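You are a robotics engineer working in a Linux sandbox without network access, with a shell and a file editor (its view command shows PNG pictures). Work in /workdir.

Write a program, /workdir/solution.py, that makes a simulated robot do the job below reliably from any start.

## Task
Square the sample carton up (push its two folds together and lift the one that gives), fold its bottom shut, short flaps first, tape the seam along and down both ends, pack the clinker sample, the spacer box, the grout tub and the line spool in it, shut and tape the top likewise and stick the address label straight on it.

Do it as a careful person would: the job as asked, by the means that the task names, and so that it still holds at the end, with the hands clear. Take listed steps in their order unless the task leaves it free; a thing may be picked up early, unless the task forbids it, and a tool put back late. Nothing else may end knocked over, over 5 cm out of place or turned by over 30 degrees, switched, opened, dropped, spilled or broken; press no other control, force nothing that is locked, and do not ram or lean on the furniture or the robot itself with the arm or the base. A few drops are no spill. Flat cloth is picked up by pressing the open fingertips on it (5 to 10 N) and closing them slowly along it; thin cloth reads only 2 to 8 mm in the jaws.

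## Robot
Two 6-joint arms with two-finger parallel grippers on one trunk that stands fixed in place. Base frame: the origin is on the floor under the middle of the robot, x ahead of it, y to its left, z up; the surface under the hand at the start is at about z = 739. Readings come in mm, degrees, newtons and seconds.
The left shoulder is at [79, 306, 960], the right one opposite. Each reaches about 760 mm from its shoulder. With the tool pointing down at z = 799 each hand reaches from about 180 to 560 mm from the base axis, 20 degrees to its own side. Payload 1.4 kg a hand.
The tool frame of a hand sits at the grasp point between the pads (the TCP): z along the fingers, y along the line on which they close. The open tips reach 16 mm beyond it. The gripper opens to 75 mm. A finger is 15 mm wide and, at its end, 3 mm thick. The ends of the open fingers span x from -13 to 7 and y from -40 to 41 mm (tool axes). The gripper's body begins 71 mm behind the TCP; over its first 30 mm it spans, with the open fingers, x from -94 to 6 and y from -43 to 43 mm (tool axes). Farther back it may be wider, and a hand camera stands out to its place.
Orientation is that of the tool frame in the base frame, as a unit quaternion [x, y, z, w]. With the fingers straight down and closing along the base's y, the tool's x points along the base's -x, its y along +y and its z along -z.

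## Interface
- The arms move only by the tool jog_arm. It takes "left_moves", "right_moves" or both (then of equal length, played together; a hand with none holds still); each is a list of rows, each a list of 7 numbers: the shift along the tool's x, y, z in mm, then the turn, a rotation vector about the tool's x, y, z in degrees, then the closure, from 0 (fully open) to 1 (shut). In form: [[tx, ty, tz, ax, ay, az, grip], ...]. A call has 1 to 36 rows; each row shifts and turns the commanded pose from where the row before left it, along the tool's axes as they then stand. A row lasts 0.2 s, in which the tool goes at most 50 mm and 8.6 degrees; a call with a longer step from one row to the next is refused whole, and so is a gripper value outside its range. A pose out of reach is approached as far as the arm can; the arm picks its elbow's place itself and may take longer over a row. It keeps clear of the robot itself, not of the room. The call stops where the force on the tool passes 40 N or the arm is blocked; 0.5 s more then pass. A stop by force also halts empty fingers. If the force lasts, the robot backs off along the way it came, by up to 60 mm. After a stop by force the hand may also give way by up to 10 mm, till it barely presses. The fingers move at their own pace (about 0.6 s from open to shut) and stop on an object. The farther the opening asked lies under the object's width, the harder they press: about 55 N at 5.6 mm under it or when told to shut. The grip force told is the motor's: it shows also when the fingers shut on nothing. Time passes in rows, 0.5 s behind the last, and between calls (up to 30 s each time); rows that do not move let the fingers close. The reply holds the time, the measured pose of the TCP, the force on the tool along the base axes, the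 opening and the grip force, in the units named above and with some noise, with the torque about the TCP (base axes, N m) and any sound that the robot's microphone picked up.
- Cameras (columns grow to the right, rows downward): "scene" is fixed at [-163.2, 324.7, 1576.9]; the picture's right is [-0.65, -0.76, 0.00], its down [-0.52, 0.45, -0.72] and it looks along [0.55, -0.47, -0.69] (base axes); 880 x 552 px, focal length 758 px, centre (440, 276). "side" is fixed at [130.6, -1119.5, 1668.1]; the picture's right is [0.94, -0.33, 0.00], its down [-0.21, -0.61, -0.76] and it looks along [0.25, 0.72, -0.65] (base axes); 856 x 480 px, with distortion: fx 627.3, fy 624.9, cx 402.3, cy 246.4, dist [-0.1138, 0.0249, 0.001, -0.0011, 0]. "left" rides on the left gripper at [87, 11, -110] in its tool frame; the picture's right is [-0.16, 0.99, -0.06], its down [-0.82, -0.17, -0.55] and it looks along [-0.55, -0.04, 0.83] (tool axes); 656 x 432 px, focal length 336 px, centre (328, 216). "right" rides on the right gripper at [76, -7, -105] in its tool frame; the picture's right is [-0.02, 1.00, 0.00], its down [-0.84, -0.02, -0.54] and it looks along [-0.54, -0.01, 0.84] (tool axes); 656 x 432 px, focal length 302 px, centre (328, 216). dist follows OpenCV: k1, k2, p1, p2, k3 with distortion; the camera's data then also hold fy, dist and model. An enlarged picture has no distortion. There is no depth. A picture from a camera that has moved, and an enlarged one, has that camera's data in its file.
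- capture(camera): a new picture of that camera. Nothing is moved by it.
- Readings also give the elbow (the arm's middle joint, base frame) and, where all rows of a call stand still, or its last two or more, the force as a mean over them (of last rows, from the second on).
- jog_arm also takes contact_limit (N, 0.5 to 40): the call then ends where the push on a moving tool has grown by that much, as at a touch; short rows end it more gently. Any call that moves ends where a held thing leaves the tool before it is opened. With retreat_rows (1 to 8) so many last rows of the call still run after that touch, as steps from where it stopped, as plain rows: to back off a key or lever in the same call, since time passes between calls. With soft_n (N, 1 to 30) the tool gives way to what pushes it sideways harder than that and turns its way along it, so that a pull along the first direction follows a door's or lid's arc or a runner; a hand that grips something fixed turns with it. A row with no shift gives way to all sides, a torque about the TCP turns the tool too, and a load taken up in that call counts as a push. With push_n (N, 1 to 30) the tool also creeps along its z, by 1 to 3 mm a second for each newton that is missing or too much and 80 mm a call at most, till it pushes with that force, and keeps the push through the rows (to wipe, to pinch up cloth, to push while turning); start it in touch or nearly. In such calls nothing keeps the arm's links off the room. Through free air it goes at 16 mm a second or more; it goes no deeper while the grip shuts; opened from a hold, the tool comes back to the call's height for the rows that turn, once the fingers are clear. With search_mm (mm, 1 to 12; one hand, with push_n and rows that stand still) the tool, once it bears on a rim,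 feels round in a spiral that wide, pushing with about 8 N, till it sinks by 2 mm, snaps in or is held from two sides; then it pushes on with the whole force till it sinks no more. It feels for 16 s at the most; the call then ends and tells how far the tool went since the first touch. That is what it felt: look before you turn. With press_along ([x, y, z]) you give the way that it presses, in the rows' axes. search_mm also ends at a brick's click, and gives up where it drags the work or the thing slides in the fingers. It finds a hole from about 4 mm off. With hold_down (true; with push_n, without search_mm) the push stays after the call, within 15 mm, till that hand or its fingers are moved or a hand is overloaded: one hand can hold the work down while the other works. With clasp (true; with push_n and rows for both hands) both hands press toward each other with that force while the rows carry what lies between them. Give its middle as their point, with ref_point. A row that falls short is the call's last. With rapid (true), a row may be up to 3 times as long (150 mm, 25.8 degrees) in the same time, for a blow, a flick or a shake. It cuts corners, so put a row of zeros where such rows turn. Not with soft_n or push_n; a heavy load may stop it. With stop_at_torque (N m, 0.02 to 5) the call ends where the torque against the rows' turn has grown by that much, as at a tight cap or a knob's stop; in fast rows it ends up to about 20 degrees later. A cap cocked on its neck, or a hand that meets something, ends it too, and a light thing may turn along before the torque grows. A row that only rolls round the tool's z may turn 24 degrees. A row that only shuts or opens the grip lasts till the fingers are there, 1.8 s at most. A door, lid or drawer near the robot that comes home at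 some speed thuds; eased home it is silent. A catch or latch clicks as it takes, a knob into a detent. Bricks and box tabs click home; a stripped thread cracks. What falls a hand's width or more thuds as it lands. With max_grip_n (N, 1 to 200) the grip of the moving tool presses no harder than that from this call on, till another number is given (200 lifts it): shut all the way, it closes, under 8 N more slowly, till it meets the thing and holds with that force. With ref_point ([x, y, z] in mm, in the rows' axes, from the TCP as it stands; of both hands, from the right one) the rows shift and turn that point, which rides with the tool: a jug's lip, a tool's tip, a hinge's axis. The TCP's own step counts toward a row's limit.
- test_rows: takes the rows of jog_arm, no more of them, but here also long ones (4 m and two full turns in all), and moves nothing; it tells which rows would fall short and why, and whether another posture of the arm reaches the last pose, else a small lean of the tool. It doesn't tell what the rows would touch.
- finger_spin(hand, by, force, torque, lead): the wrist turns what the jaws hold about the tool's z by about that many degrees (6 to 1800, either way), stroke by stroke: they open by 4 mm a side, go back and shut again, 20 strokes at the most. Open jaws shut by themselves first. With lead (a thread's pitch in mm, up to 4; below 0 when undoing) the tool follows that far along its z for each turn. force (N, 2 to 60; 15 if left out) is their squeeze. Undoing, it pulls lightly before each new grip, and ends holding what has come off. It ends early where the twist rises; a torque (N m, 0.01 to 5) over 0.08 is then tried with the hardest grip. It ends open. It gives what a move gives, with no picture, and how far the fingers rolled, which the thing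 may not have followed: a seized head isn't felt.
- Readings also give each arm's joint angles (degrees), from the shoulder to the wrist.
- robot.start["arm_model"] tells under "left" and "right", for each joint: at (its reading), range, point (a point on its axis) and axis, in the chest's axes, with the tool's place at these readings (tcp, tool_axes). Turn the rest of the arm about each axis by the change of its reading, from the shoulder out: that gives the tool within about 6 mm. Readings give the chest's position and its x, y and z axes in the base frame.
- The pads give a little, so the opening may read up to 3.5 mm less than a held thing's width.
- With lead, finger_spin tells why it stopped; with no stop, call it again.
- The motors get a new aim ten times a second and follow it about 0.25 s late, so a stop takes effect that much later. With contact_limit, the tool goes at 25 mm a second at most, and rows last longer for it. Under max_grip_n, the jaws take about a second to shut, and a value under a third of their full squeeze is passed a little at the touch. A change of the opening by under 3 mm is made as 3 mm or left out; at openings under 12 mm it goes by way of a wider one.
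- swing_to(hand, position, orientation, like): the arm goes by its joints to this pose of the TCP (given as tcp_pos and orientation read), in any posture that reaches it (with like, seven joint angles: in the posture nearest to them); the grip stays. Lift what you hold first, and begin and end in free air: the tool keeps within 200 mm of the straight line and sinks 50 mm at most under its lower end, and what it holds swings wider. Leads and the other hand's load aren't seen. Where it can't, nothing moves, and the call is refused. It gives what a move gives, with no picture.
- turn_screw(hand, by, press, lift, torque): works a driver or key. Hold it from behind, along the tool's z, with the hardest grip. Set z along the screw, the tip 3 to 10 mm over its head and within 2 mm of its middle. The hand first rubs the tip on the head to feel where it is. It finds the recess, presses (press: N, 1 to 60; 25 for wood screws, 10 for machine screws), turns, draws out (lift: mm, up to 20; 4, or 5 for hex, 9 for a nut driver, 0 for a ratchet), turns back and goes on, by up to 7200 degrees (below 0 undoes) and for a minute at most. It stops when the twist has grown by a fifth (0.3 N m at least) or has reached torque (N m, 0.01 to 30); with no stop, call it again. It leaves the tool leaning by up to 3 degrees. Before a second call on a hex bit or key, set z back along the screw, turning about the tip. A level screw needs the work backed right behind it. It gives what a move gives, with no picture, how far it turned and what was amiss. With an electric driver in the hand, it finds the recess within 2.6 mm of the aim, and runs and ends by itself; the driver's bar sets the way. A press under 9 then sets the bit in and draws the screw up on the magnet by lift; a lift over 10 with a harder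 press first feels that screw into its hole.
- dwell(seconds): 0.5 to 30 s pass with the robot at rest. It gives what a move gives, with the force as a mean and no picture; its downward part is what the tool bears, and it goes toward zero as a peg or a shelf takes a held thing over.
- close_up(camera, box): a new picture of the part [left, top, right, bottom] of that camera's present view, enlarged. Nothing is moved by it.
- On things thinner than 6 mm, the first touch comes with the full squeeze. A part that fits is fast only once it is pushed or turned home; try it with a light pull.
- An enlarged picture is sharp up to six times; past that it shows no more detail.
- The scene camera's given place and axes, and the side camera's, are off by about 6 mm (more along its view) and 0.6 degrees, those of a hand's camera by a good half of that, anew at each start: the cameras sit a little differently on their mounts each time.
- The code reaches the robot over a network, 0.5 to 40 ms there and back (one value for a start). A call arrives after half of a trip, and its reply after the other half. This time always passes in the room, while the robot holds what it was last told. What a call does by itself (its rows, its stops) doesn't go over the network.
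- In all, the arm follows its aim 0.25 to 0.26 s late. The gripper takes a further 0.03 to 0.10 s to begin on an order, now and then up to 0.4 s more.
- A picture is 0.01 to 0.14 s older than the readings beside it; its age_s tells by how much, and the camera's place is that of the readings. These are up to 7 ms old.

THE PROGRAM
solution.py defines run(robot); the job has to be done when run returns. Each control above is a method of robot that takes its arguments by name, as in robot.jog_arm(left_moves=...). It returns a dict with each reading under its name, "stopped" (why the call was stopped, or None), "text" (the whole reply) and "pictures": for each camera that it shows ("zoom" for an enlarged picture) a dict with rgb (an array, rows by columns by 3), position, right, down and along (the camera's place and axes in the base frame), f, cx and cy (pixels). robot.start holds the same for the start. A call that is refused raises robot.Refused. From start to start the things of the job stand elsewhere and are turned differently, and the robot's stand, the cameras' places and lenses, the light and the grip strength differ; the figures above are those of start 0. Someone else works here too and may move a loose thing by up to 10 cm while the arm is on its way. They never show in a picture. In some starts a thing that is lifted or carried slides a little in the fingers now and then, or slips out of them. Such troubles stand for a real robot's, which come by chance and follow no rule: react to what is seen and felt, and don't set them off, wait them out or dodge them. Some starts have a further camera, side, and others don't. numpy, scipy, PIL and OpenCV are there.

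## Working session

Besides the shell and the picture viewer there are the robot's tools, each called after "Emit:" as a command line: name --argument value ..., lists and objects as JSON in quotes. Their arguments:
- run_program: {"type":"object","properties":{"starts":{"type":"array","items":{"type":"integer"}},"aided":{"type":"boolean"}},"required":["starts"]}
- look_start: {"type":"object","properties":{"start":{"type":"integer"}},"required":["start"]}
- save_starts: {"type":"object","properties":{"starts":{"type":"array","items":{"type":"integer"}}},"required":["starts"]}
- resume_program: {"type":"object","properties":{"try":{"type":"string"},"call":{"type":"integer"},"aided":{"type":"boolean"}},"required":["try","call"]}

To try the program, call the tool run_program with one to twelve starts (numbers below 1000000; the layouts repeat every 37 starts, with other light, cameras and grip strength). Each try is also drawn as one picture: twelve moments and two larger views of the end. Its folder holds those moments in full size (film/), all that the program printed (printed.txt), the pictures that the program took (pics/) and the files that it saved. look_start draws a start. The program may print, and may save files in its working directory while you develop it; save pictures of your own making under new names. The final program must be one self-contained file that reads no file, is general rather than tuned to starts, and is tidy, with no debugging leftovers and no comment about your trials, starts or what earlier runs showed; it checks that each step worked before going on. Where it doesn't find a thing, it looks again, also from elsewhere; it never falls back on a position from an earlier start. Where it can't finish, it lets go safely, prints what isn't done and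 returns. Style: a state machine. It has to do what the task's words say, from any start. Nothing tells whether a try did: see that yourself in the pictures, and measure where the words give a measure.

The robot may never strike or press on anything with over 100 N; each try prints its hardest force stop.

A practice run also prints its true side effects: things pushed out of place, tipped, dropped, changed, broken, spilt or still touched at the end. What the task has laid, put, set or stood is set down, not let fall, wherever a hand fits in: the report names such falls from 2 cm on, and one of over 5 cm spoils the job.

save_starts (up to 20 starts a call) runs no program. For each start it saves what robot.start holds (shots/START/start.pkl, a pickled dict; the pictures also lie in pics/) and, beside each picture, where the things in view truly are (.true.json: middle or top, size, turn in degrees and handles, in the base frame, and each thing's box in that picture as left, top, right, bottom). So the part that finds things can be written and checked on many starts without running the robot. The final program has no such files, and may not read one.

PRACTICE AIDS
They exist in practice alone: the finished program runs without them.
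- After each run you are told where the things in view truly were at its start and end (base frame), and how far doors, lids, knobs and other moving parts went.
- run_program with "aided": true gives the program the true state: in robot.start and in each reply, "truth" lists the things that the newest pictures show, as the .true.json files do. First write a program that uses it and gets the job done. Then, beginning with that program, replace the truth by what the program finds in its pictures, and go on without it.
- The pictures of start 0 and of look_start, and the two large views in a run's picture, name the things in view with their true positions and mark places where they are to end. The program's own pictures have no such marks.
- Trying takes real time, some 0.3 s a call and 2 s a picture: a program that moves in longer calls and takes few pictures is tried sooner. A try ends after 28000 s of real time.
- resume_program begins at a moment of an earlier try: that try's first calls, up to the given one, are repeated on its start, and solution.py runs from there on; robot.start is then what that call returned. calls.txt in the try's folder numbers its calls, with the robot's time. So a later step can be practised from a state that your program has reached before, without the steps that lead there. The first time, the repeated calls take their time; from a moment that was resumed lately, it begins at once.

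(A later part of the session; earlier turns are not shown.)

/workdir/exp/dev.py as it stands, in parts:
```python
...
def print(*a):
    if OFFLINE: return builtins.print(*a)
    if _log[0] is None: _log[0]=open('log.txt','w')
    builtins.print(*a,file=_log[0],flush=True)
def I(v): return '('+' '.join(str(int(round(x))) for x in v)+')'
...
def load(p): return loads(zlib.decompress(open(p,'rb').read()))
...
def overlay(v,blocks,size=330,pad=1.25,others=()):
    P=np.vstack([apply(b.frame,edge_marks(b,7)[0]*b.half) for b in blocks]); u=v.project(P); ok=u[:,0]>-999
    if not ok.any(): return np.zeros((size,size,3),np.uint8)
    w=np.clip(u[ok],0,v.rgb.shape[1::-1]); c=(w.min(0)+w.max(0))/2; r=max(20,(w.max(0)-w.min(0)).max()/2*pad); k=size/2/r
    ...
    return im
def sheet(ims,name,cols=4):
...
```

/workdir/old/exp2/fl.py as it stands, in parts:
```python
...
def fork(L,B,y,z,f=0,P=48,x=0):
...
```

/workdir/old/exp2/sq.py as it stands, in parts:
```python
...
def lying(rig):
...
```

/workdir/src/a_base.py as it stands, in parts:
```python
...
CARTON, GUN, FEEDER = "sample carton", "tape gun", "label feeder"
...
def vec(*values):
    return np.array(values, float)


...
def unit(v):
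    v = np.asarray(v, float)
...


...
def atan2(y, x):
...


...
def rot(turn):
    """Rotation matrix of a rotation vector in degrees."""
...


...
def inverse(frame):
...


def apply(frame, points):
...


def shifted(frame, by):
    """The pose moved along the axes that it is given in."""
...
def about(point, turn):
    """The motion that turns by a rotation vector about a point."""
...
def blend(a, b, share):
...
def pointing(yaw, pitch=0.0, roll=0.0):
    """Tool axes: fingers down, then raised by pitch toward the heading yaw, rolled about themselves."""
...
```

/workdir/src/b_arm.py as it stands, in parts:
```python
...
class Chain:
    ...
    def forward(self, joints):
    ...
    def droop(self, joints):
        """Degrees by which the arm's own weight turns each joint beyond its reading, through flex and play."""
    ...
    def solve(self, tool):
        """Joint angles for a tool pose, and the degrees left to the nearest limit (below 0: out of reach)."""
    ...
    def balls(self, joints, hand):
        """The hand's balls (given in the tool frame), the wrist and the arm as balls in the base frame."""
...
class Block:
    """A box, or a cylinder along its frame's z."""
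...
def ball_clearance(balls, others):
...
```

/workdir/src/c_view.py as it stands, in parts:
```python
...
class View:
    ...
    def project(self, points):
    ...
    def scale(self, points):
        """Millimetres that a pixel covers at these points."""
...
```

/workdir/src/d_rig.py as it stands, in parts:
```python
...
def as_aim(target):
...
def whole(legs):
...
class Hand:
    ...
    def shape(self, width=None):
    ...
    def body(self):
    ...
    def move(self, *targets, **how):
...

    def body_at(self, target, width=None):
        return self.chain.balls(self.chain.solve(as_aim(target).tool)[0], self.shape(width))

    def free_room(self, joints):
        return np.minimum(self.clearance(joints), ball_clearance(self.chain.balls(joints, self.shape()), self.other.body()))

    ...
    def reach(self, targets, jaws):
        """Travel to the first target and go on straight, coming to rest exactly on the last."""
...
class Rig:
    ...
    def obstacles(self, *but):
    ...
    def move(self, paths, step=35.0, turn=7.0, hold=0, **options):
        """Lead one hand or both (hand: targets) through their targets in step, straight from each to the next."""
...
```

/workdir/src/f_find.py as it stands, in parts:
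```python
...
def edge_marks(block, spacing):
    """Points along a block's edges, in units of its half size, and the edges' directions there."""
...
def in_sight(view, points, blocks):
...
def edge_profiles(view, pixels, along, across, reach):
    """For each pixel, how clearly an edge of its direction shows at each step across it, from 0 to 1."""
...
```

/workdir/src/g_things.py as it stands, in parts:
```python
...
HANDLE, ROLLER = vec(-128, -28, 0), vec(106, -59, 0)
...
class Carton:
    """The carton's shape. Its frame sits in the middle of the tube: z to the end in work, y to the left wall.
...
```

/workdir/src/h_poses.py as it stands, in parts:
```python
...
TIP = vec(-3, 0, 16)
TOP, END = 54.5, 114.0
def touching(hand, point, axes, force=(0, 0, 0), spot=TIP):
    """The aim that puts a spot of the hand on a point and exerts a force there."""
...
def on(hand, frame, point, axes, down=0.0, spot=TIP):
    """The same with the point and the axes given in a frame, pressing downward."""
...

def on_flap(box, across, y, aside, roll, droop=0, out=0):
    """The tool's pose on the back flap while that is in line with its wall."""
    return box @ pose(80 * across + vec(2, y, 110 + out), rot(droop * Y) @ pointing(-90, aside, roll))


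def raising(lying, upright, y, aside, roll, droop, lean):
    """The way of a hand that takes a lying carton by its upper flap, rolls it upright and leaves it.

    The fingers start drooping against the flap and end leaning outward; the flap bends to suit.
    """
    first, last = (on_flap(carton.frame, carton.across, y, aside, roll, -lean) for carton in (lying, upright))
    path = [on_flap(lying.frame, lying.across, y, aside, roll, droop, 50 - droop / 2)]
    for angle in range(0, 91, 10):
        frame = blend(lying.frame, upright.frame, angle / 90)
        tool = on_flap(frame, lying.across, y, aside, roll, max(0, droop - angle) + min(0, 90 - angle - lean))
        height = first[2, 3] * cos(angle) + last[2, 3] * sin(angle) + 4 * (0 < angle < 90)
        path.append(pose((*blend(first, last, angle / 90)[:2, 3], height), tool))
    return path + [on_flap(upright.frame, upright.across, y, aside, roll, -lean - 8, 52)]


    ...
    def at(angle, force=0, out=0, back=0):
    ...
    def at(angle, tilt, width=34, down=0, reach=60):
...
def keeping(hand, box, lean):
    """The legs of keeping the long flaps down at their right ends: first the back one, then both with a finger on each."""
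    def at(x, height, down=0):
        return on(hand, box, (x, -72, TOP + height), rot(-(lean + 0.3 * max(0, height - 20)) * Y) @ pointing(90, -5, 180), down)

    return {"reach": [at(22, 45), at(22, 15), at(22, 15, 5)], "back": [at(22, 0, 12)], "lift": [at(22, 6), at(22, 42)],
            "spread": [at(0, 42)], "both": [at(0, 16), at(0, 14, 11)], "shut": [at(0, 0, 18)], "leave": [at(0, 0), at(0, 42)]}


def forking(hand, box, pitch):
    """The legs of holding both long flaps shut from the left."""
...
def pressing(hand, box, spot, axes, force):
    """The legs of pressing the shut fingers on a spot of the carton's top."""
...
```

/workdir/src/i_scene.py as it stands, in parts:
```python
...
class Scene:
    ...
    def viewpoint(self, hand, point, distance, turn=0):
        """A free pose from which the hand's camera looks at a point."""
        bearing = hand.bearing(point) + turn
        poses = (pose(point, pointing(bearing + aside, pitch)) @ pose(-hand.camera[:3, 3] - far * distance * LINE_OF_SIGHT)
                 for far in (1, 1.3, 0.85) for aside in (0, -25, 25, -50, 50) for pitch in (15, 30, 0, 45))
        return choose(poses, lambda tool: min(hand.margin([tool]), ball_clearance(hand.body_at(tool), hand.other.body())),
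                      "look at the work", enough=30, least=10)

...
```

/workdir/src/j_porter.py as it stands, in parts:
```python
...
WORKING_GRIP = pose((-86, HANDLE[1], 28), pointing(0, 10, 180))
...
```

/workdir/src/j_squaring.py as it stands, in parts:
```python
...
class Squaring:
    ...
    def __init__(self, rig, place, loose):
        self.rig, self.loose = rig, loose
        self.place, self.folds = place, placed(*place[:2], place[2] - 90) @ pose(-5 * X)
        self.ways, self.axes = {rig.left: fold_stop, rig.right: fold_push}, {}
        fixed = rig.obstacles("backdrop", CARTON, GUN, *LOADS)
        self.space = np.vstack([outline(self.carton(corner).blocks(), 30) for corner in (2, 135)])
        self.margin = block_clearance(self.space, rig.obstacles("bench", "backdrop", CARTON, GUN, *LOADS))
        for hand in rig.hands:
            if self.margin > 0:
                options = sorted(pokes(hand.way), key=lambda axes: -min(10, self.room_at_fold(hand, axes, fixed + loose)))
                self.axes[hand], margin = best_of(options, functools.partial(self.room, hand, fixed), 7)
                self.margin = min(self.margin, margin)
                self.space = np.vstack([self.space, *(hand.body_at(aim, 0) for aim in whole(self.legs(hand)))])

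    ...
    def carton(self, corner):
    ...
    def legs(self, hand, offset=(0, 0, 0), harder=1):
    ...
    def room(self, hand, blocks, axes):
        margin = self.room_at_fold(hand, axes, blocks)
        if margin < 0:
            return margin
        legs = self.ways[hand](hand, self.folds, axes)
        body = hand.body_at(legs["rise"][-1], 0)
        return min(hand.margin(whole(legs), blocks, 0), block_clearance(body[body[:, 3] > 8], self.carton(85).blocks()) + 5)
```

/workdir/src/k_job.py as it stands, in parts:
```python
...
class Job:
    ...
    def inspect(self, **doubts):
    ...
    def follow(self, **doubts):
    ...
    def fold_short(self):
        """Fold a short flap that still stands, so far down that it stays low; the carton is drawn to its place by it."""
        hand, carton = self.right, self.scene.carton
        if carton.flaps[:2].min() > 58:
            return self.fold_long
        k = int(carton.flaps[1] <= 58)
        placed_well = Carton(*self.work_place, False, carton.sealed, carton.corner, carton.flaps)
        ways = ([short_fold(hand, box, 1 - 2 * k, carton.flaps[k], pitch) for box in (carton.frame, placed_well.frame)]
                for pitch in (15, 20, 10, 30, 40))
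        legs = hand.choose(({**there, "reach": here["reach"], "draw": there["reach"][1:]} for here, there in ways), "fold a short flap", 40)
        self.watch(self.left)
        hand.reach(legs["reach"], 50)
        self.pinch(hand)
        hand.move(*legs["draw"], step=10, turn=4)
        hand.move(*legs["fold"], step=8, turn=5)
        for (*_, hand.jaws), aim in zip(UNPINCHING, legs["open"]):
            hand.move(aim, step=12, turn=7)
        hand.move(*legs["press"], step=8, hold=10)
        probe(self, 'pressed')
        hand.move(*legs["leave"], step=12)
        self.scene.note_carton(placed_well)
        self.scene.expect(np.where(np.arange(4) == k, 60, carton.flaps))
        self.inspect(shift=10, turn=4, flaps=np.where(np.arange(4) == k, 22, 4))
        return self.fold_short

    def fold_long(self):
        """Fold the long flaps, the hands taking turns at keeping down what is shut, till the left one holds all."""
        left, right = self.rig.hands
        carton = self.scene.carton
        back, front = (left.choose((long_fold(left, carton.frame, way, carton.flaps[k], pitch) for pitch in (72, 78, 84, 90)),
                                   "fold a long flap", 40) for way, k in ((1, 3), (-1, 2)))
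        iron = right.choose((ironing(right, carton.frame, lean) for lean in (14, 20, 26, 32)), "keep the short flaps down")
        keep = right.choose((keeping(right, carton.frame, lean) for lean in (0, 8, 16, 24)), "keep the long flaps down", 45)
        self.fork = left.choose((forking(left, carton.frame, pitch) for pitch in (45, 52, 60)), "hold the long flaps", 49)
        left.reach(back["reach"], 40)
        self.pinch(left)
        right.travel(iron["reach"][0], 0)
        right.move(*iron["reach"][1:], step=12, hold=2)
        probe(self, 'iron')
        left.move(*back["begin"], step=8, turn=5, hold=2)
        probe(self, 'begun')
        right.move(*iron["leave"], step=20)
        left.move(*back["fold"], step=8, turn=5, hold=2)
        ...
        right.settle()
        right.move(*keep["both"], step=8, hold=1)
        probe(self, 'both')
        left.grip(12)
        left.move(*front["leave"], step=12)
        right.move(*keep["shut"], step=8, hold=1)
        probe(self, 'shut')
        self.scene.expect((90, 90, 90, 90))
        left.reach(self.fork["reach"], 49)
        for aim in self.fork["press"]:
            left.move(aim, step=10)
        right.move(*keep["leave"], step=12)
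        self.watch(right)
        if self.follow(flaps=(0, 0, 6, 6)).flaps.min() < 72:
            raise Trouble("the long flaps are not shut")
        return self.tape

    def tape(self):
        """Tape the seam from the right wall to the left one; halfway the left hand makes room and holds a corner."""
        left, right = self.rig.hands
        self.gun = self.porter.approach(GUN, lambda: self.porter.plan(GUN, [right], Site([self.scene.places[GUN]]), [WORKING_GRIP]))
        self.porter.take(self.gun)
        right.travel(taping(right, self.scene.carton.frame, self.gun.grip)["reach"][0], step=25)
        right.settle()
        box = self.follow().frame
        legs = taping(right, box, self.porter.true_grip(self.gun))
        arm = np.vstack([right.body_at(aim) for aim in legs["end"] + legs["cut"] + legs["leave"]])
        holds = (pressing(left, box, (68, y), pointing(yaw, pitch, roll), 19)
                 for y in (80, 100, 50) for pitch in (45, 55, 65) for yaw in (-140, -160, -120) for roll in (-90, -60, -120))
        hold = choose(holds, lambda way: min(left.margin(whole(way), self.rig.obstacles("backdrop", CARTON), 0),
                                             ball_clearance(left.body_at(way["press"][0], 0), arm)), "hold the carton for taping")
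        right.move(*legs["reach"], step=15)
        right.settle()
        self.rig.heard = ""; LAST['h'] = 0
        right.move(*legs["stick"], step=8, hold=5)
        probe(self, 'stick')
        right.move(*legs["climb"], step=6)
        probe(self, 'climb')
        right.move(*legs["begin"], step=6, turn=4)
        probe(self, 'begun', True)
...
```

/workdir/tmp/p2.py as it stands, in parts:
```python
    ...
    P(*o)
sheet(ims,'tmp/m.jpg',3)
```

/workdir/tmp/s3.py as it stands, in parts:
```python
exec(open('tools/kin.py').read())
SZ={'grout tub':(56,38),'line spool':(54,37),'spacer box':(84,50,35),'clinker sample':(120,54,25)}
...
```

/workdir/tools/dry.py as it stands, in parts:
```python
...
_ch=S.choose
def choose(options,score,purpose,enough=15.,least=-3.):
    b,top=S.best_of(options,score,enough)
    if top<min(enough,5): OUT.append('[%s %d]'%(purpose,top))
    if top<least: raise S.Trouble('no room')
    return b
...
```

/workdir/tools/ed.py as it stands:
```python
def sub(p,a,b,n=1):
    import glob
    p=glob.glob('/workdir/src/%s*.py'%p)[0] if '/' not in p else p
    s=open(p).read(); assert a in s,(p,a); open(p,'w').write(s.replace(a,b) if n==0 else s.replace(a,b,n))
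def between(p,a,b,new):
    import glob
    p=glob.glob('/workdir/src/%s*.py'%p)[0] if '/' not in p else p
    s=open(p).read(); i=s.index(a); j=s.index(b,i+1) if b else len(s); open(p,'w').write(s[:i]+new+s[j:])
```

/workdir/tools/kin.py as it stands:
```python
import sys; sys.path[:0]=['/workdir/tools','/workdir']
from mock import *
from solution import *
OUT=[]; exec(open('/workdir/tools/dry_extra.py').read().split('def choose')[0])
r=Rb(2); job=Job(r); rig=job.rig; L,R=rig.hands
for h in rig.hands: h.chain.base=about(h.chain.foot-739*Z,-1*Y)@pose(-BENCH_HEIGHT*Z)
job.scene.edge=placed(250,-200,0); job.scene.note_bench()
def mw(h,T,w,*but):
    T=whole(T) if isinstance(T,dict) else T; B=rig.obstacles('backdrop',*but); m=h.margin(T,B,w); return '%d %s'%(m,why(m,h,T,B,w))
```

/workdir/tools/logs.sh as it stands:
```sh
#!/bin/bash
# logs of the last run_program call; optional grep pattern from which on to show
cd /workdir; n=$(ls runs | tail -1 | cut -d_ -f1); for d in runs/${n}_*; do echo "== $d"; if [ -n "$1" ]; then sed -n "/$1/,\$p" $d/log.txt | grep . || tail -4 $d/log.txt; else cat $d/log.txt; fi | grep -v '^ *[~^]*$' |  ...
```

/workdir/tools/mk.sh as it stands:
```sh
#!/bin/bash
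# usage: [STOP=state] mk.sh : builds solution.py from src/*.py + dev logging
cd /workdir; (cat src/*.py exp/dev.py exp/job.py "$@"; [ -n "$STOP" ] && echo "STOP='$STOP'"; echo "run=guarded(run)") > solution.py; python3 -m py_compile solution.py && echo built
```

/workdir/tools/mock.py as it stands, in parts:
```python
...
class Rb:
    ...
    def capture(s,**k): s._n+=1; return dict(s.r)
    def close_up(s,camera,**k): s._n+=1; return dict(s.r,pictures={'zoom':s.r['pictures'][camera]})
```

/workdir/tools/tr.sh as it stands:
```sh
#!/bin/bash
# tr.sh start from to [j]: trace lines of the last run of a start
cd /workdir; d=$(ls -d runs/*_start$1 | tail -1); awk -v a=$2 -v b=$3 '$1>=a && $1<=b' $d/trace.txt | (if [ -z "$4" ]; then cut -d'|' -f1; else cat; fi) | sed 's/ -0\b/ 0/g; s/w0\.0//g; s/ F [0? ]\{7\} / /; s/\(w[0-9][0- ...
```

View /workdir/runs/069_start13/p05_trouble.png

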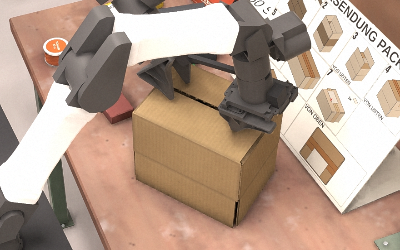

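```bash
cd /workdir
cat > tmp/e.py <<'E'
exec(open('tools/ed.py').read())
between('h_','def on(','def on_flap','''def on(hand, frame, point, axes, down=0.0, spot=TIP, along=0.0):
    """The same with the point and the axes given in a frame, pressing downward and along the frame's y."""
    return touching(hand, apply(frame, point), frame[:3, :3] @ axes, along * frame[:3, 1] - down * Z, spot)


''')
between('h_','    first, last = (on_flap','    return path + [','''    foot = vec(-84, 0, -upright.frame[2, 3])
    path = [on_flap(lying.frame, lying.across, y, aside, roll, droop, 50 - droop / 2)]
    for angle in range(0, 91, 10):
        frame = blend(lying.frame @ about(foot, 90 * Y), upright.frame, min(1, angle / 60)) @ about(foot, (angle - 90) * Y)
        tool = on_flap(frame, lying.across, y, aside, roll, max(0, droop - angle) + min(0, 90 - angle - lean))
        path.append(shifted(tool, 6 * (0 < angle < 90) * Z))
''')
sub('h_','''    def at(x, height, down=0):
        return on(hand, box, (x, -72, TOP + height), rot(-(lean + 0.3 * max(0, height - 20)) * Y) @ pointing(90, -5, 180), down)
''','''    def at(x, height, down=0, along=0):
        axes = rot(-(lean + 0.3 * max(0, height - 20)) * Y) @ pointing(90, 15, 180)
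        return on(hand, box, (x, -76, TOP + height), axes, down, TIP - 10 * X, along)
''')
sub('h_','at(0, 14, 11)]','at(0, 14, 10), at(0, 14, 10, -2.5)]')
between('d_','    def choose(','    def body_at','''    def choose(self, ways, purpose, width=0, beside=None):
        """The first way (name of a leg: its targets) of working on the carton that the arm can take well, beside some balls."""
        blocks = self.rig.obstacles("backdrop", CARTON)

        def score(legs):
            margin = self.margin(whole(legs), blocks, width)
            return margin if beside is None or margin < -3 else min(margin, ball_clearance(self.sweep(whole(legs), width), beside))

        return choose(ways, score, purpose)

    def sweep(self, targets, width=None):
        """The balls that the arm fills at all of these targets."""
        return np.vstack(self.chain.balls([self.chain.solve(as_aim(target).tool)[0] for target in targets], self.shape(width)))

''')
between('d_','    def body_at','    def free_room','')
sub('i_','hand.body_at(tool)','hand.sweep([tool])')
sub('j_s','*(hand.body_at(aim, 0) for aim in whole(self.legs(hand)))','hand.sweep(whole(self.legs(hand)), 0)')
sub('j_s','hand.body_at(legs["rise"][-1], 0)','hand.sweep(legs["rise"][-1:], 0)')
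between('k_','        arm = np.vstack([right.body_at','        right.move(*legs["reach"], step=15)','''        hold = left.choose((pressing(left, box, (68, y), pointing(yaw, pitch, roll), 19)
                            for y in (80, 100, 50) for pitch in (45, 55, 65) for yaw in (-140, -160, -120) for roll in (-90, -60, -120)),
                           "hold the carton for taping", 0, right.sweep(legs["end"] + legs["cut"] + legs["leave"]))
''')
sub('k_','''        self.fork = left.choose((forking(left, carton.frame, pitch) for pitch in (45, 52, 60)), "hold the long flaps", 49)
''','')
sub('k_','''        left.reach(self.fork["reach"], 49)
''','''        box = self.follow(shift=10, corner=2, flaps=(0, 0, 5, 5)).frame
        self.fork = left.choose((forking(left, box, pitch) for pitch in (45, 52, 60)), "hold the long flaps", 49, right.body())
        left.reach(self.fork["reach"], 49)
''')
sub('k_','lean in (0, 8, 16, 24)), "keep the long','lean in (0, 4, 8, 12, 16, 24)), "keep the long')
sub('k_','self.inspect(shift=10, turn=4, flaps=np.where','self.inspect(shift=10, turn=4, corner=4, flaps=np.where')
E
python3 tmp/e.py && STOP=pack tools/mk.sh && timeout 300 python3 tools/dry.py 13 2 14 23
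```

```text
built
13 n201 13s W1 sq 0/35/0 0/16/-36 R:gun R:gun
2 n225 21s W1 (-19 7 -16) L:sam L:spo sq 0/35/0 0/16/-36 R:gun
14 n201 14s W5 sq 0/35/0 0/16/-24 R:gun R:gun
23 n201 14s W0 sq 0/35/0 0/16/0 R:gun R:gun
```

Emit:
run_program --starts '[13,2]' --aided true

```text
start 13: the program ran to its end; ended at 790 s after 617 calls; force stops 0; side effects: none; picture: runs/071_start13/film.png
truly, at the start (base frame, mm): sample carton middle [433.0, -211.0, 735.0], turned -91.0 degrees; clinker sample middle [396.0, 40.0, 746.0], turned 93.0 degrees; sample carton inside top [388.0, -210.0, 817.0], turned -91.0 degrees; spacer box middle [555.0, 14.0, 752.0], turned 4.0 degrees; grout tub middle [470.0, 186.0, 751.0], turned -150.0 degrees; line spool middle [346.0, 216.0, 753.0], turned -103.0 degrees; address label middle [588.0, 133.0, 809.0], turned -103.0 degrees; sample carton left bottom flap middle [346.0, -179.0, 742.0], turned to 0.0 degrees (shut 90.0, open 0.0); sample carton front bottom flap middle [341.0, -209.0, 735.0], turned to 0.0 degrees (shut 90.0, open 0.0); sample carton left wall middle [433.0, -181.0, 742.0], turned to 2.0 degrees (shut 90.0, open 0.0); sample carton back bottom flap middle [338.0, -369.0, 745.0], turned to 0.0 degrees (shut 90.0, open 0.0); sample carton back wall middle [429.0, -371.0, 745.0], turned to 178.0 degrees (shut 90.0, open 0.0); sample carton right bottom flap middle [341.0, -399.0, 738.0], turned to -0.0 degrees (shut 90.0, open 0.0); sample carton left top flap middle [521.0, -183.0, 742.0], turned to 0.0 degrees (shut 90.0, open 0.0); sample carton right wall middle [428.0, -402.0, 738.0], turned to 2.0 degrees (shut 90.0, open 0.0); sample carton front top flap middle [524.0, -213.0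, 735.0], turned to 0.0 degrees (shut 90.0, open 0.0)
truly, at the end (base frame, mm): sample carton middle [543.0, -177.0, 786.0], turned -62.0 degrees; clinker sample middle [396.0, 40.0, 746.0], turned 93.0 degrees; sample carton inside top [471.0, -216.0, 741.0], turned -62.0 degrees; spacer box middle [555.0, 14.0, 752.0], turned 4.0 degrees; grout tub middle [470.0, 186.0, 751.0], turned -150.0 degrees; line spool middle [346.0, 216.0, 753.0], turned -103.0 degrees; address label middle [588.0, 133.0, 809.0], turned -103.0 degrees; sample carton back top flap middle [397.0, -249.0, 877.0], turned to 1.1 degrees (shut 90.0, open 0.0); sample carton right top flap middle [523.0, -312.0, 874.0], turned to -0.0 degrees (shut 90.0, open 0.0); sample carton back wall middle [396.0, -250.0, 786.0], turned to 87.8 degrees (shut 90.0, open 0.0); sample carton left top flap middle [417.0, -115.0, 874.0], turned to 0.0 degrees (shut 90.0, open 0.0); sample carton front top flap middle [543.0, -178.0, 877.0], turned to 1.2 degrees (shut 90.0, open 0.0); sample carton right wall middle [523.0, -312.0, 786.0], turned to 92.2 degrees (shut 90.0, open 0.0); sample carton back bottom flap middle [432.0, -230.0, 736.0], turned to 90.2 degrees (shut 90.0, open 0.0); sample carton left wall middle [417.0, -115.0, 786.0], turned to 92.2 degrees (shut 90.0, open 0.0); sample carton right bottom flap middle [505.0, -275.0, 739.0], turned to 89.9 degrees (shut 90.0, open 0.0)
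truly, parts that move: sample carton left bottom flap turns from 90 (shut) to 0 (open) degrees: 0 at the start, 0 to 127 on the way, 89.9 at the end; sample carton front bottom flap turns from 90 (shut) to 0 (open) degrees: 0 at the start, -1 to 90.3 on the way, 90.2 at the end; sample carton left wall turns from 90 (shut) to 0 (open) degrees: 2 at the start, 2 to 135 on the way, 92.2 at the end; sample carton back bottom flap turns from 90 (shut) to 0 (open) degrees: 0 at the start, -3.5 to 90.3 on the way, 90.2 at the end; sample carton back wall turns from 90 (shut) to 0 (open) degrees: 178 at the start, 45 to 178 on the way, 87.8 at the end; sample carton right bottom flap turns from 90 (shut) to 0 (open) degrees: -0 at the start, -0.5 to 125 on the way, 89.9 at the end; sample carton left top flap turns from 90 (shut) to 0 (open) degrees: 0 at the start, 0 to 0 on the way, 0 at the end; sample carton right wall turns from 90 (shut) to 0 (open) degrees: 2 at the start, 2 to 135 on the way, 92.2 at the end

start 2: the program ran to its end; ended at 489 s after 397 calls; force stops 0; side effects: none; picture: runs/071_start2/film.png
truly, at the start (base frame, mm): sample carton middle [464.0, -227.0, 736.0], turned -54.0 degrees; clinker sample middle [412.0, -7.0, 747.0], turned -177.0 degrees; sample carton inside top [428.0, -253.0, 818.0], turned -54.0 degrees; spacer box middle [496.0, 95.0, 751.0], turned -67.0 degrees; grout tub middle [356.0, 69.0, 754.0], turned 119.0 degrees; line spool middle [510.0, -17.0, 753.0], turned 60.0 degrees; address label middle [612.0, 21.0, 809.0], turned -78.0 degrees; sample carton left bottom flap middle [375.0, -254.0, 743.0], turned to 0.0 degrees (shut 90.0, open 0.0); sample carton front bottom flap middle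 [390.0, -281.0, 736.0], turned to 0.0 degrees (shut 90.0, open 0.0); sample carton left wall middle [446.0, -203.0, 743.0], turned to 2.0 degrees (shut 90.0, open 0.0); sample carton left top flap middle [517.0, -151.0, 743.0], turned to 0.0 degrees (shut 90.0, open 0.0); sample carton back bottom flap middle [484.0, -410.0, 746.0], turned to 0.0 degrees (shut 90.0, open 0.0); sample carton front top flap middle [538.0, -173.0, 736.0], turned to 0.0 degrees (shut 90.0, open 0.0); sample carton back wall middle [558.0, -356.0, 746.0], turned to 178.0 degrees (shut 90.0, open 0.0); sample carton right bottom flap middle [505.0, -432.0, 739.0], turned to -0.0 degrees (shut 90.0, open 0.0); sample carton back top flap middle [632.0, -303.0, 746.0], turned to 0.0 degrees (shut 90.0, open 0.0)
truly, at the end (base frame, mm): sample carton middle [409.0, -258.0, 866.0], turned -60.0 degrees; clinker sample middle [386.0, 156.0, 747.0], turned 150.0 degrees; sample carton inside top [480.0, -217.0, 910.0], turned -60.0 degrees; spacer box middle [496.0, 95.0, 751.0], turned -67.0 degrees; grout tub middle [356.0, 69.0, 754.0], turned 119.0 degrees; line spool middle [356.0, -7.0, 753.0], turned 61.0 degrees; address label middle [612.0, 21.0, 809.0], turned -78.0 degrees; sample carton left bottom flap middle [444.0, -157.0, 927.0], turned to 69.5 degrees (shut 90.0, open 0.0); sample carton front bottom flap middle [408.0, -258.0, 957.0], turned to -0.9 degrees (shut 90.0, open 0.0); sample carton left wall middle [426.0, -123.0, 866.0], turned to 87.5 degrees (shut 90.0, open 0.0); sample carton back bottom flap middle [555.0, -182.0, 957.0], turned to -1.4 degrees (shut 90.0, open 0.0); sample carton right bottom flap middle [520.0, -284.0, 927.0], turned to 68.7 degrees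 (shut 90.0, open 0.0); sample carton back wall middle [554.0, -182.0, 866.0], turned to 92.5 degrees (shut 90.0, open 0.0); sample carton left top flap middle [426.0, -123.0, 778.0], turned to 0.0 degrees (shut 90.0, open 0.0); sample carton right wall middle [537.0, -317.0, 866.0], turned to 87.5 degrees (shut 90.0, open 0.0); sample carton front top flap middle [410.0, -258.0, 774.0], turned to 1.0 degrees (shut 90.0, open 0.0)
truly, parts that move: sample carton left bottom flap turns from 90 (shut) to 0 (open) degrees: 0 at the start, -1.5 to 125.4 on the way, 69.5 at the end; sample carton front bottom flap turns from 90 (shut) to 0 (open) degrees: 0 at the start, -0.9 to 0 on the way, -0.9 at the end; sample carton left wall turns from 90 (shut) to 0 (open) degrees: 2 at the start, 2 to 135 on the way, 87.5 at the end; sample carton left top flap turns from 90 (shut) to 0 (open) degrees: 0 at the start, 0 to 0 on the way, 0 at the end; sample carton back bottom flap turns from 90 (shut) to 0 (open) degrees: 0 at the start, -4.7 to 14.3 on the way, -1.4 at the end; sample carton front top flap turns from 90 (shut) to 0 (open) degrees: 0 at the start, 0 to 1.4 on the way, 1 at the end; sample carton back wall turns from 90 (shut) to 0 (open) degrees: 178 at the start, 45 to 178 on the way, 92.5 at the end; sample carton right bottom flap turns from 90 (shut) to 0 (open) degrees: -0 at the start, -0.1 to 123.5 on the way, 68.7 at the end
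```

```bash
cd /workdir && tools/logs.sh STAND
```

```text
== runs/071_start13
203 STAND
  214 light d(-1 -1 0)(0 0 0) W88 F 0 0 0 -4 R(81 40 95)f(0 0 0)w11.2 
  236 track (470 -218 29) W83 (1 0 -1 1) q0.51 | true d(0 0 1)(0 0 0) W83 F 0 0 0 1
236 READY_GUN
  247 find tape gun (490 -549 -19) q0.60 err (3 1 -1)
  282 find tape gun (429 -549 21) q0.17 err (0 0 0)
  287 find tape gun (429 -550 21) q0.64 err (3 2 -1)
287 READY_GUN
287 FOLD_SHORT
  312 pressed d(-10 -1 1)(0 0 3) W88 F 0 125 0 -2 R(-26 -40 15)f(0 0 3)w34.2 
  324 track (465 -227 32) W88 (0 70 -1 -1) q0.53 | true d(-1 0 1)(0 0 0) W88 F 0 69 0 -2
324 FOLD_SHORT
  349 pressed d(8 -4 1)(0 0 -2) W87 F 127 69 -1 -1 R(-33 45 15)f(0 0 3)w33.8 
  361 track (473 -221 29) W88 (71 71 0 -2) q0.51 | true d(-1 0 1)(0 0 0) W88 F 70 69 -1 -1
361 FOLD_SHORT
361 FOLD_LONG
  372 iron d(0 0 1)(0 0 0) W88 F 106 99 -1 -2 L(83 76 104)f(0 1 0)w2.6 R(-10 64 35)f(0 0 4) 
  375 begun d(-1 0 1)(0 0 0) W88 F 107 99 -1 30 L(55 76 95)f(1 -2 4)w2.6 R(-9 64 34)f(0 0 3) 
  382 back d(-1 1 1)(0 0 0) W88 F 88 89 -1 76 L(29 76 62)f(1 -3 5)w2.6 R(19 -67 69)f(3 -4 7) 
  401 front d(-2 2 1)(0 0 0) W88 F 90 90 76 90 L(-26 74 61)f(0 1 5)w2.4 R(20 -69 50)f(1 0 11) 
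  412 both d(-2 2 1)(0 0 0) W88 F 90 90 78 88 L(-27 74 59)f(0 -1 4)w2.6 R(0 -72 69)f(-3 2 11)w44.2 
  419 shut d(-1 10 1)(0 0 -1) W92 F 90 90 90 79 L(-11 127 68)f(0 -1 0)w12.6 R(0 -78 54)f(0 -1 21)w44.2 
  423 track (469 -211 28) W93 (90 90 93 92) q0.48 | true d(-2 0 1)(0 0 0) W92 F 90 90 90 79
  443 track (468 -212 29) W93 (90 90 92 92) q0.49 | true d(-1 0 1)(0 0 0) W92 F 90 90 90 90
443 TAPE
  450 find tape gun (428 -551 21) q0.63 err (1 2 -1)
  472 track (468 -211 29) W93 (90 90 92 92) q0.48 | true d(-1 -1 1)(0 0 0) W92 F 90 90 90 90
  slip tape gun (-3 0 1 0 -1 0) q0.52 true centre (-34 -9 32)(-127 -27 32)
  483 stick d(-1 -1 1)(0 0 0) W92 F 90 90 90 90 L(-2 64 50)f(0 2 21)w48.6 rip
  486 climb d(-1 -1 1)(0 0 0) W92 F 90 90 90 90 L(-2 64 50)f(-1 2 21)w48.6 rip
  492 begun d(-1 -1 1)(0 0 0) W92 F 90 90 90 90 L(-2 63 50)f(1 1 20)w48.6 R(19 -54 259)f(0 0 1)w21.8 rip, riprip
  507 hold d(-1 -1 1)(0 0 0) W92 F 90 90 90 90 L(73 79 52)f(0 -1 20) R(18 -54 258)f(1 0 0)w21.8 
  512 end d(-1 -1 1)(0 0 0) W92 F 90 90 90 90 L(72 78 51)f(0 0 19) R(14 254 135)f(0 1 9)w22.2 rip, rip, rip, rip, riprip, rip
  515 cut d(-1 -1 1)(0 0 0) W92 F 90 90 90 90 L(72 78 51)f(0 0 19) R(14 217 174)f(0 1 8)w22.4 
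  518 cut d(-1 -1 1)(0 0 0) W92 F 90 90 90 90 L(72 78 51)f(0 0 19) R(15 199 193)f(-1 0 9)w22.4 rip
  521 cut d(-1 -1 1)(0 0 0) W92 F 90 90 90 90 L(72 78 51)f(0 0 19) R(16 181 212)f(-1 0 8)w22.4 
  524 cut d(0 -1 1)(0 0 0) W92 F 90 90 90 90 L(72 78 51)f(1 0 19) R(17 166 231)f(-2 0 8)w22.4 
  558 track (469 -212 29) W93 (90 90 97 96) q0.49 | true d(-1 0 1)(0 0 0) W92 F 90 90 90 90
558 TIP_OVER
  571 clasp d(0 0 2)(0 0 -1) W92 F 90 90 90 90 L(-82 76 44)f(-1 6 0)w75.0 R(-82 -79 36)f(0 -6 -1)w74.8 snap
  574 roll d(6 0 -47)(1 89 -1) W92 F 90 90 90 90 L(-95 75 26)f(-1 3 1)w75.0 R(-81 -79 26)f(0 -7 2)w74.8 
  577 leave d(5 1 -47)(1 90 -1) W92 F 90 90 90 90 L(-124 106 10)f(1 0 0)w75.0 R(-121 -108 4)f(1 1 -1)w74.4 
  587 track (476 -217 28) W93 (-1 2 1 1) q0.44 | true d(-1 6 -1)(0 0 0) W92 F 0 0 1 1
587 STAND
  598 light d(-1 7 -2)(0 0 0) W92 F 0 0 1 -6 R(84 -38 95)f(1 0 0)w9.2 
  618 track (464 -216 27) W93 (0 -1 3 1) q0.45 | true d(1 -4 -2)(0 0 0) W92 F 0 0 1 1
== runs/071_start2
279 STAND
  288 light d(0 0 -3)(1 0 0) W90 F 0 0 0 -5 R(79 -32 96)f(0 0 0)w17.4 
  310 track (461 -227 26) W86 (-1 0 1 2) q0.45 | true d(-1 0 1)(0 0 0) W86 F 0 0 0 0
310 READY_GUN
310 FOLD_SHORT
  335 pressed d(4 1 1)(0 0 5) W88 F 0 124 0 -2 R(-26 -39 16)f(0 0 3)w34.4 
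  347 track (469 -228 31) W88 (-1 70 2 -2) q0.48 | true d(-1 0 1)(0 0 1) W88 F 0 69 0 -2
347 FOLD_SHORT
  372 pressed d(5 1 1)(0 0 -1) W87 F 125 69 -1 -1 R(-29 44 16)f(0 0 3)w34.0 
  384 track (471 -221 29) W88 (45 70 2 -2) q0.48 | true d(0 0 1)(0 0 0) W88 F 70 69 -1 -1
384 FOLD_SHORT
  TROUBLE the right hand did not get the flap
  398 trouble d(0 0 1)(0 0 0) W88 F 70 69 -1 -1 R(-24 71 88)f(0 0 0) 
  File "solution.py", line 2145, in _
    try: out=old(self)
  File "solution.py", line 1843, in fold_short
    self.pinch(hand)
  File "solution.py", line 1816, in pinch
    raise Trouble(f"the {hand.side} hand did not get the flap")
<run_path>.Trouble: the right hand did not get the flap
```

```bash
cd /workdir && tools/tr.sh 13 478 545 j | grep -v ' L(' ; ls runs/071_start13 runs/071_start13/film
```

```text
479 settle<tape R(19 -261 155)e(0 1 1)f(1 -1 -3)w21 d(-1 -1 1)(0 0 0) W92 F 90 90 90 90  | (-30 34 88 -16 26 13)(-30 32 87 -19 25 14)
481 tape<_run_code R(19 -248 156)e(0 3 2)f(1 -7 -4)w21 d(-1 -1 1)(0 0 0) W92 F 90 90 90 90 rip | (-30 31 92 -19 27 14)(-28 30 92 -14 20 21)
484 tape<_run_code R(19 -248 209)e(0 2 1)f(0 -1 -4)w21 d(-1 -1 1)(0 0 0) W92 F 90 90 90 90 rip | (-30 28 84 -7 27 16)(-29 27 82 -7 24 17)
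487 tape<_run_code R(18 -66 259)e(-1 -3 -3)f(0 -1 1)w21 d(-1 -1 1)(0 0 0) W92 F 90 90 90 90 rip, rip | (-7 -10 116 -6 55 -10)(-7 -9 116 -6 55 -10)
489 tape<_run_code R(17 -54 260)e(-2 -4 -2)f(0 0 0)w21 d(-1 -1 1)(0 0 0) W92 F 90 90 90 90 rip | (-5 -11 116 -6 56 -8)(-5 -11 117 -6 56 -8)
508 tape<_run_code R(16 184 222)e(-3 -3 -3)f(0 0 1)w21 d(-1 -1 1)(0 0 0) W92 F 90 90 90 90 rip, rip, rip, rip, rip | (55 -14 133 -22 123 -42)(55 -14 133 -23 122 -39)
510 tape<_run_code R(14 254 135)e(-5 -23 34)f(0 1 9)w22 d(-1 -1 1)(0 0 0) W92 F 90 90 90 90 rip, rip | (71 15 136 -58 145 -71)(70 17 137 -59 145 -60)
513 tape<_run_code R(14 216 174)e(-4 -28 42)f(0 1 8)w22 d(-1 -1 1)(0 0 0) W92 F 90 90 90 90  | (65 1 138 -48 138 -59)(64 3 140 -47 137 -47)
516 tape<_run_code R(15 198 194)e(-4 -32 49)f(-1 0 9)w22 d(-1 -1 1)(0 0 0) W92 F 90 90 90 90 rip | (62 -4 139 -44 135 -53)(61 -2 140 -43 133 -41)
519 tape<_run_code R(16 180 212)e(-2 -35 57)f(-1 0 8)w22 d(-1 -1 1)(0 0 0) W92 F 90 90 90 90  | (58 -9 139 -42 131 -47)(58 -7 140 -39 129 -36)
522 tape<_run_code R(17 165 232)e(-2 -34 68)f(-2 0 8)w22 d(0 -1 1)(0 0 0) W92 F 90 90 90 90  | (54 -13 139 -40 126 -40)(53 -11 141 -36 124 -31)
525 tape<_run_code R(17 -4 313)e(-2 0 6)f(-2 1 -7)w21 d(0 -1 1)(0 0 0) W92 F 90 90 90 90 snap | (4 -17 111 3 66 -13)(5 -17 109 -3 66 -13)
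527 tape<_run_code R(17 -90 316)e(-2 0 4)f(-1 1 -5)w21 d(0 -1 1)(0 0 0) W92 F 90 90 90 90  | (-12 -6 100 4 49 -8)(-11 -6 98 0 49 -9)
533 travel<put R(-213 -307 24)e(0 -1 3)f(0 -1 -4)w21 d(-1 -1 1)(0 0 0) W92 F ? 90 90 90  | (-48 26 96 36 75 84)(-48 25 95 36 72 85)
535 travel<put R(-286 -297 -49)e(0 -1 3)f(0 2 -3)w21 d(-1 -1 1)(0 0 0) W92 F ? 90 90 90  | (-56 35 95 45 79 102)(-56 34 94 44 76 103)
537 put<tape R(-286 -296 -100)e(0 0 2)f(0 1 -3)w21 d(0 -1 1)(0 0 0) W92 F ? 90 90 ?  | (-56 41 98 36 80 102)(-56 40 98 35 76 103)
539 settle<put R(-285 -297 -102)e(0 -1 1)f(0 0 -3)w21 d(0 -1 1)(0 0 0) W92 F ? 90 90 ?  | (-56 41 98 36 80 103)(-55 40 98 35 76 103)
541 put<tape R(-285 -298 -118)e(0 -2 4)f(0 0 -2)w21 d(0 -1 1)(0 0 0) W92 F ? 90 90 ?  | (-56 43 99 33 80 103)(-56 43 99 31 76 103)
543 put<tape R(-286 -297 -120)e(-1 -2 3)f(0 4 4)w21 d(0 -1 1)(0 0 0) W92 F ? 90 90 ?  | (-56 44 99 33 80 103)(-56 44 100 32 80 103)
545 grip<put R(-286 -298 -119)e(0 -2 4)f(0 0 0)w32 d(0 -1 1)(0 0 0) W92 F ? 90 90 ?  | (-56 43 99 33 80 103)(-56 44 100 32 80 103)
runs/071_start13:
calls.txt
f03.pkl
film
film.png
log.txt
p01.pkl
p01_track.png
p02.pkl
p02_track.png
p04.pkl
p04_track.png
p05.pkl
p05_track.png
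p06.pkl
p06_track.png
p07.pkl
p07_track.png
p08.pkl
p08_track.png
p09_slip.png
p10_begun.png
p11.pkl
p11_track.png
p12.pkl
p12_track.png
p13.pkl
p13_track.png
pics
printed.txt
solution.py
trace.txt

runs/071_start13/film:
00_0s.png
01_39s.png
02_120s.png
03_191s.png
04_252s.png
05_389s.png
06_480s.png
07_594s.png
08_639s.png
09_644s.png
10_724s.png
11_790s.png
```

```bash
cd /workdir && sed -n '509,527p' runs/071_start13/calls.txt | grep jog | tr '\n' ';'; cat > tmp/q.py <<'E'
exec(open('tools/kin.py').read().replace('Rb(2)','Rb(13)'))
box=Carton(468,-211,29,False,False).frame
J=[(-5,-11,116,-6,56,-8),(55,-14,133,-22,123,-42),(71,15,136,-58,145,-71),(65,1,138,-48,138,-59),(62,-4,139,-44,135,-53),(58,-9,139,-42,131,-47),(54,-13,139,-40,126,-40)]
for j in J:
    j=vec(*j); T=inverse(box)@R.chain.forward(j+R.chain.droop(j)); G=T@inverse(shifted(WORKING_GRIP,-29*Z))
    print(I(apply(T,TIP)),'roller',I(apply(G,ROLLER)),'lean %.0f'%atan2(-G[1,0],-G[2,0]),'roll',I(G[:3,3]),'axis',I(100*G[:3,2]),'cam',I(apply(T,R.camera[:3,3])))
E
python3 tmp/q.py; cat > solution.py <<'E'
import cv2, numpy as np
def run(robot):
    ims=[]
    for cam in ('scene','side'):
        p=robot.capture(camera=cam)['pictures'][cam]; d=np.array([400,-90,930])-p['position']; z=d@p['along']; u=p['cx']+p['f']*(d@p['right'])/z; v=p['cy']+p['f']*(d@p['down'])/z; r=170*p['f']/z
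        ims.append(robot.close_up(camera=cam,box=[int(u-r),int(v-r*.75),int(u+r),int(v+r*.75)])['pictures']['zoom']['rgb'])
    ims+=[robot.capture(camera=c)['pictures'][c]['rgb'] for c in ('left','right')]
    ims=[cv2.resize(np.array(i),(500,350)) for i in ims]
    cv2.imwrite('m.png',np.vstack([np.hstack(ims[:2]),np.hstack(ims[2:])])[...,::-1])
E
```

```text
510 636.8 s jog_arm;513 639.3 s jog_arm;516 640.9 s jog_arm;519 642.5 s jog_arm;522 644.2 s jog_arm;525 652.1 s jog_arm;527 653.8 s jog_arm;(16 -44 269) roller (7 -23 75) lean 3 roll (3 -77 184) axis (-100 -1 -4) cam (-115 -58 198)
(15 189 224) roller (1 72 69) lean 46 roll (-1 108 184) axis (-100 0 -2) cam (-118 135 182)
(14 264 139) roller (-12 88 58) lean 75 roll (-8 175 143) axis (-100 6 -2) cam (-124 206 127)
(15 227 185) roller (-2 75 64) lean 61 roll (-6 139 166) axis (-100 6 -8) cam (-121 173 150)
(13 209 195) roller (-2 70 59) lean 55 roll (-8 124 167) axis (-99 7 -9) cam (-122 159 152)
(14 189 219) roller (9 69 64) lean 48 roll (-4 108 178) axis (-99 8 -15) cam (-118 146 161)
(15 175 235) roller (23 76 67) lean 40 roll (1 99 184) axis (-98 8 -19) cam (-112 136 165)
```

Emit:
resume_program --try "071_start13" --call 510

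```text
start 13: the program ran to its end; ended at 637 s after 6 calls; force stops 0; side effects: sample carton back bottom is still touched; parcel gun is still touched; picture: runs/072_start13/film.png
truly, at the start (base frame, mm): sample carton middle [433.0, -211.0, 735.0], turned -91.0 degrees; clinker sample middle [396.0, 40.0, 746.0], turned 93.0 degrees; sample carton inside top [388.0, -210.0, 817.0], turned -91.0 degrees; spacer box middle [555.0, 14.0, 752.0], turned 4.0 degrees; grout tub middle [470.0, 186.0, 751.0], turned -150.0 degrees; line spool middle [346.0, 216.0, 753.0], turned -103.0 degrees; address label middle [588.0, 133.0, 809.0], turned -103.0 degrees; sample carton left bottom flap middle [346.0, -179.0, 742.0], turned to 0.0 degrees (shut 90.0, open 0.0); sample carton front bottom flap middle [341.0, -209.0, 735.0], turned to 0.0 degrees (shut 90.0, open 0.0); sample carton left wall middle [433.0, -181.0, 742.0], turned to 2.0 degrees (shut 90.0, open 0.0); sample carton back bottom flap middle [338.0, -369.0, 745.0], turned to 0.0 degrees (shut 90.0, open 0.0); sample carton back wall middle [429.0, -371.0, 745.0], turned to 178.0 degrees (shut 90.0, open 0.0); sample carton right bottom flap middle [341.0, -399.0, 738.0], turned to -0.0 degrees (shut 90.0, open 0.0); sample carton left top flap middle [521.0, -183.0, 742.0], turned to 0.0 degrees (shut 90.0, open 0.0); sample carton right wall middle [428.0, -402.0, 738.0], turned to 2.0 degrees (shut 90.0, open 0.0); sample carton front top flap middle [524.0, -213.0, 735.0], turned to 0.0 degrees (shut 90.0, open 0.0)
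truly, at the end (base frame, mm): sample carton middle [401.0, -249.0, 865.0], turned -61.0 degrees; clinker sample middle [396.0, 40.0, 746.0], turned 93.0 degrees; sample carton inside top [473.0, -210.0, 910.0], turned -61.0 degrees; spacer box middle [555.0, 14.0, 752.0], turned 4.0 degrees; grout tub middle [470.0, 186.0, 751.0], turned -150.0 degrees; line spool middle [346.0, 216.0, 753.0], turned -103.0 degrees; address label middle [588.0, 133.0, 809.0], turned -103.0 degrees; sample carton left bottom flap middle [438.0, -144.0, 912.0], turned to 90.0 degrees (shut 90.0, open 0.0); red tape gun middle [365.0, -33.0, 1007.0], turned -65.0 degrees; sample carton back bottom flap middle [505.0, -184.0, 916.0], turned to 90.3 degrees (shut 90.0, open 0.0); sample carton left wall middle [417.0, -109.0, 865.0], turned to 92.2 degrees (shut 90.0, open 0.0); sample carton back wall middle [541.0, -165.0, 865.0], turned to 87.8 degrees (shut 90.0, open 0.0); sample carton front bottom flap middle [437.0, -230.0, 916.0], turned to 90.3 degrees (shut 90.0, open 0.0); sample carton left top flap middle [417.0, -109.0, 778.0], turned to 0.0 degrees (shut 90.0, open 0.0); sample carton back top flap middle [541.0, -165.0, 774.0], turned to 0.1 degrees (shut 90.0, open 0.0); sample carton right bottom flap middle [504.0, -270.0, 912.0], turned to 90.0 degrees (shut 90.0, open 0.0)
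truly, parts that move: sample carton left bottom flap turns from 90 (shut) to 0 (open) degrees: 0 at the start, 0 to 127 on the way, 90 at the end; sample carton front bottom flap turns from 90 (shut) to 0 (open) degrees: 0 at the start, -1 to 90.3 on the way, 90.3 at the end; sample carton left wall turns from 90 (shut) to 0 (open) degrees: 2 at the start, 2 to 135 on the way, 92.2 at the end; sample carton back bottom flap turns from 90 (shut) to 0 (open) degrees: 0 at the start, -3.5 to 90.3 on the way, 90.3 at the end; sample carton back wall turns from 90 (shut) to 0 (open) degrees: 178 at the start, 45 to 178 on the way, 87.8 at the end; sample carton right bottom flap turns from 90 (shut) to 0 (open) degrees: -0 at the start, -0.5 to 125 on the way, 90 at the end; sample carton left top flap turns from 90 (shut) to 0 (open) degrees: 0 at the start, 0 to 0 on the way, 0 at the end; sample carton right wall turns from 90 (shut) to 0 (open) degrees: 2 at the start, 2 to 135 on the way, 92.3 at the end
```

View /workdir/runs/072_start13/m.png

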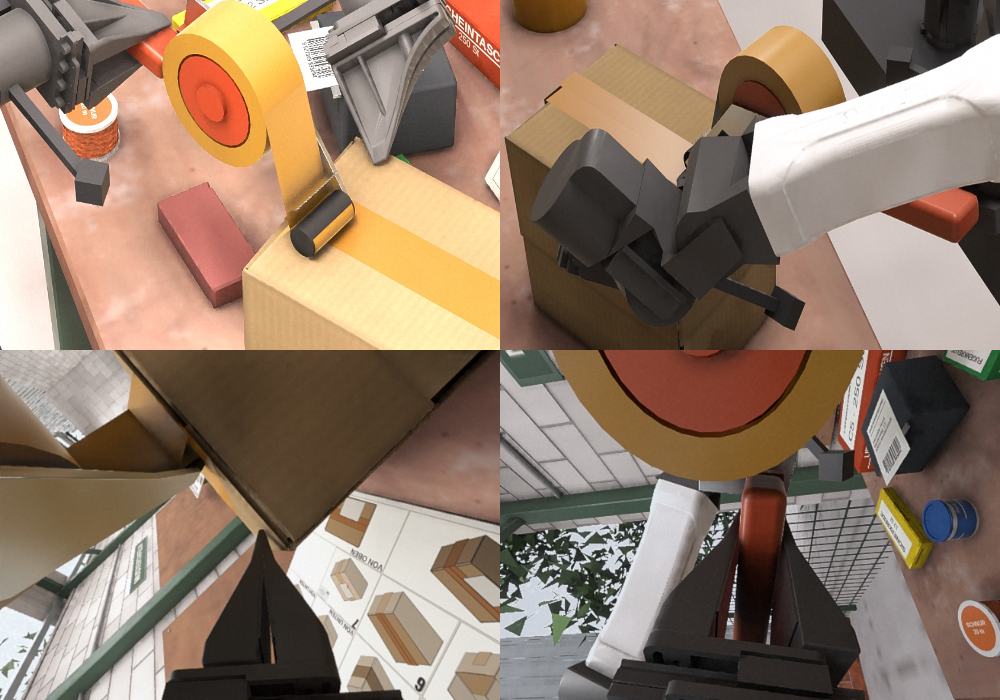

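```bash
cd /workdir
STOP=pack tools/mk.sh; cat > tmp/q.py <<'E'
import sys; sys.path[:0]=['/workdir']
from solution import *
import glob
d=load(sorted(glob.glob('runs/071_start2/p*.pkl'))[-1]); c=d['carton']; V=d['views']
def support(blocks,which,views):
    out=[]
    b=blocks[which]; m=edge_marks(b,8); P=apply(b.frame,m[0]*b.half); D=m[1]@b.frame[:3,:3].T
    for v in views:
        px=v.project(P); sh=v.project(P+D)-px; seen=in_sight(v,P,blocks)
        if not seen.any(): out.append('-'); continue
        step=np.maximum(1,0.8/v.scale(P[seen]))[:,None]; al=unit(sh[seen]); ac=al[:,::-1]*(1,-1)
        pr=edge_profiles(v,px[seen],al*step,ac*step,14); out.append('%.1f/%d'%(pr[:,13:16].max(1).sum(),seen.sum()))
    return out
for a in range(30,86,4):
    k=Carton(*c.place,False,False,c.corner,(a,*c.flaps[1:])); print(a,*support(k.blocks(),1,V))
k=Carton(*c.place,False,False,c.corner,(70,*c.flaps[1:]))
sheet([overlay(v,k.blocks(),400,1.05,[Block(v.frame,(9,9,9))]) for v in V],'tmp/m.jpg',len(V))
E
python3 tmp/q.py
```

```text
built
30 44.7/85 2.6/27 39.9/63 3.9/51
34 43.8/85 2.0/24 35.2/63 4.4/52
38 28.2/85 2.8/20 34.5/63 17.1/70
42 38.8/84 2.9/17 43.1/78 9.6/52
46 37.3/83 1.7/11 42.1/78 10.0/51
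50 25.9/83 0.7/6 27.2/64 9.1/51
54 26.8/83 0.3/2 26.9/64 10.6/49
58 27.1/83 - 29.5/64 11.2/49
62 30.9/83 - 29.8/64 9.6/47
66 31.0/83 - 27.0/64 9.9/47
70 48.0/83 - 42.0/64 21.3/45
74 24.6/83 - 29.9/64 13.1/45
78 24.3/84 - 30.5/64 12.1/43
82 25.5/85 - 30.3/64 9.9/42
```

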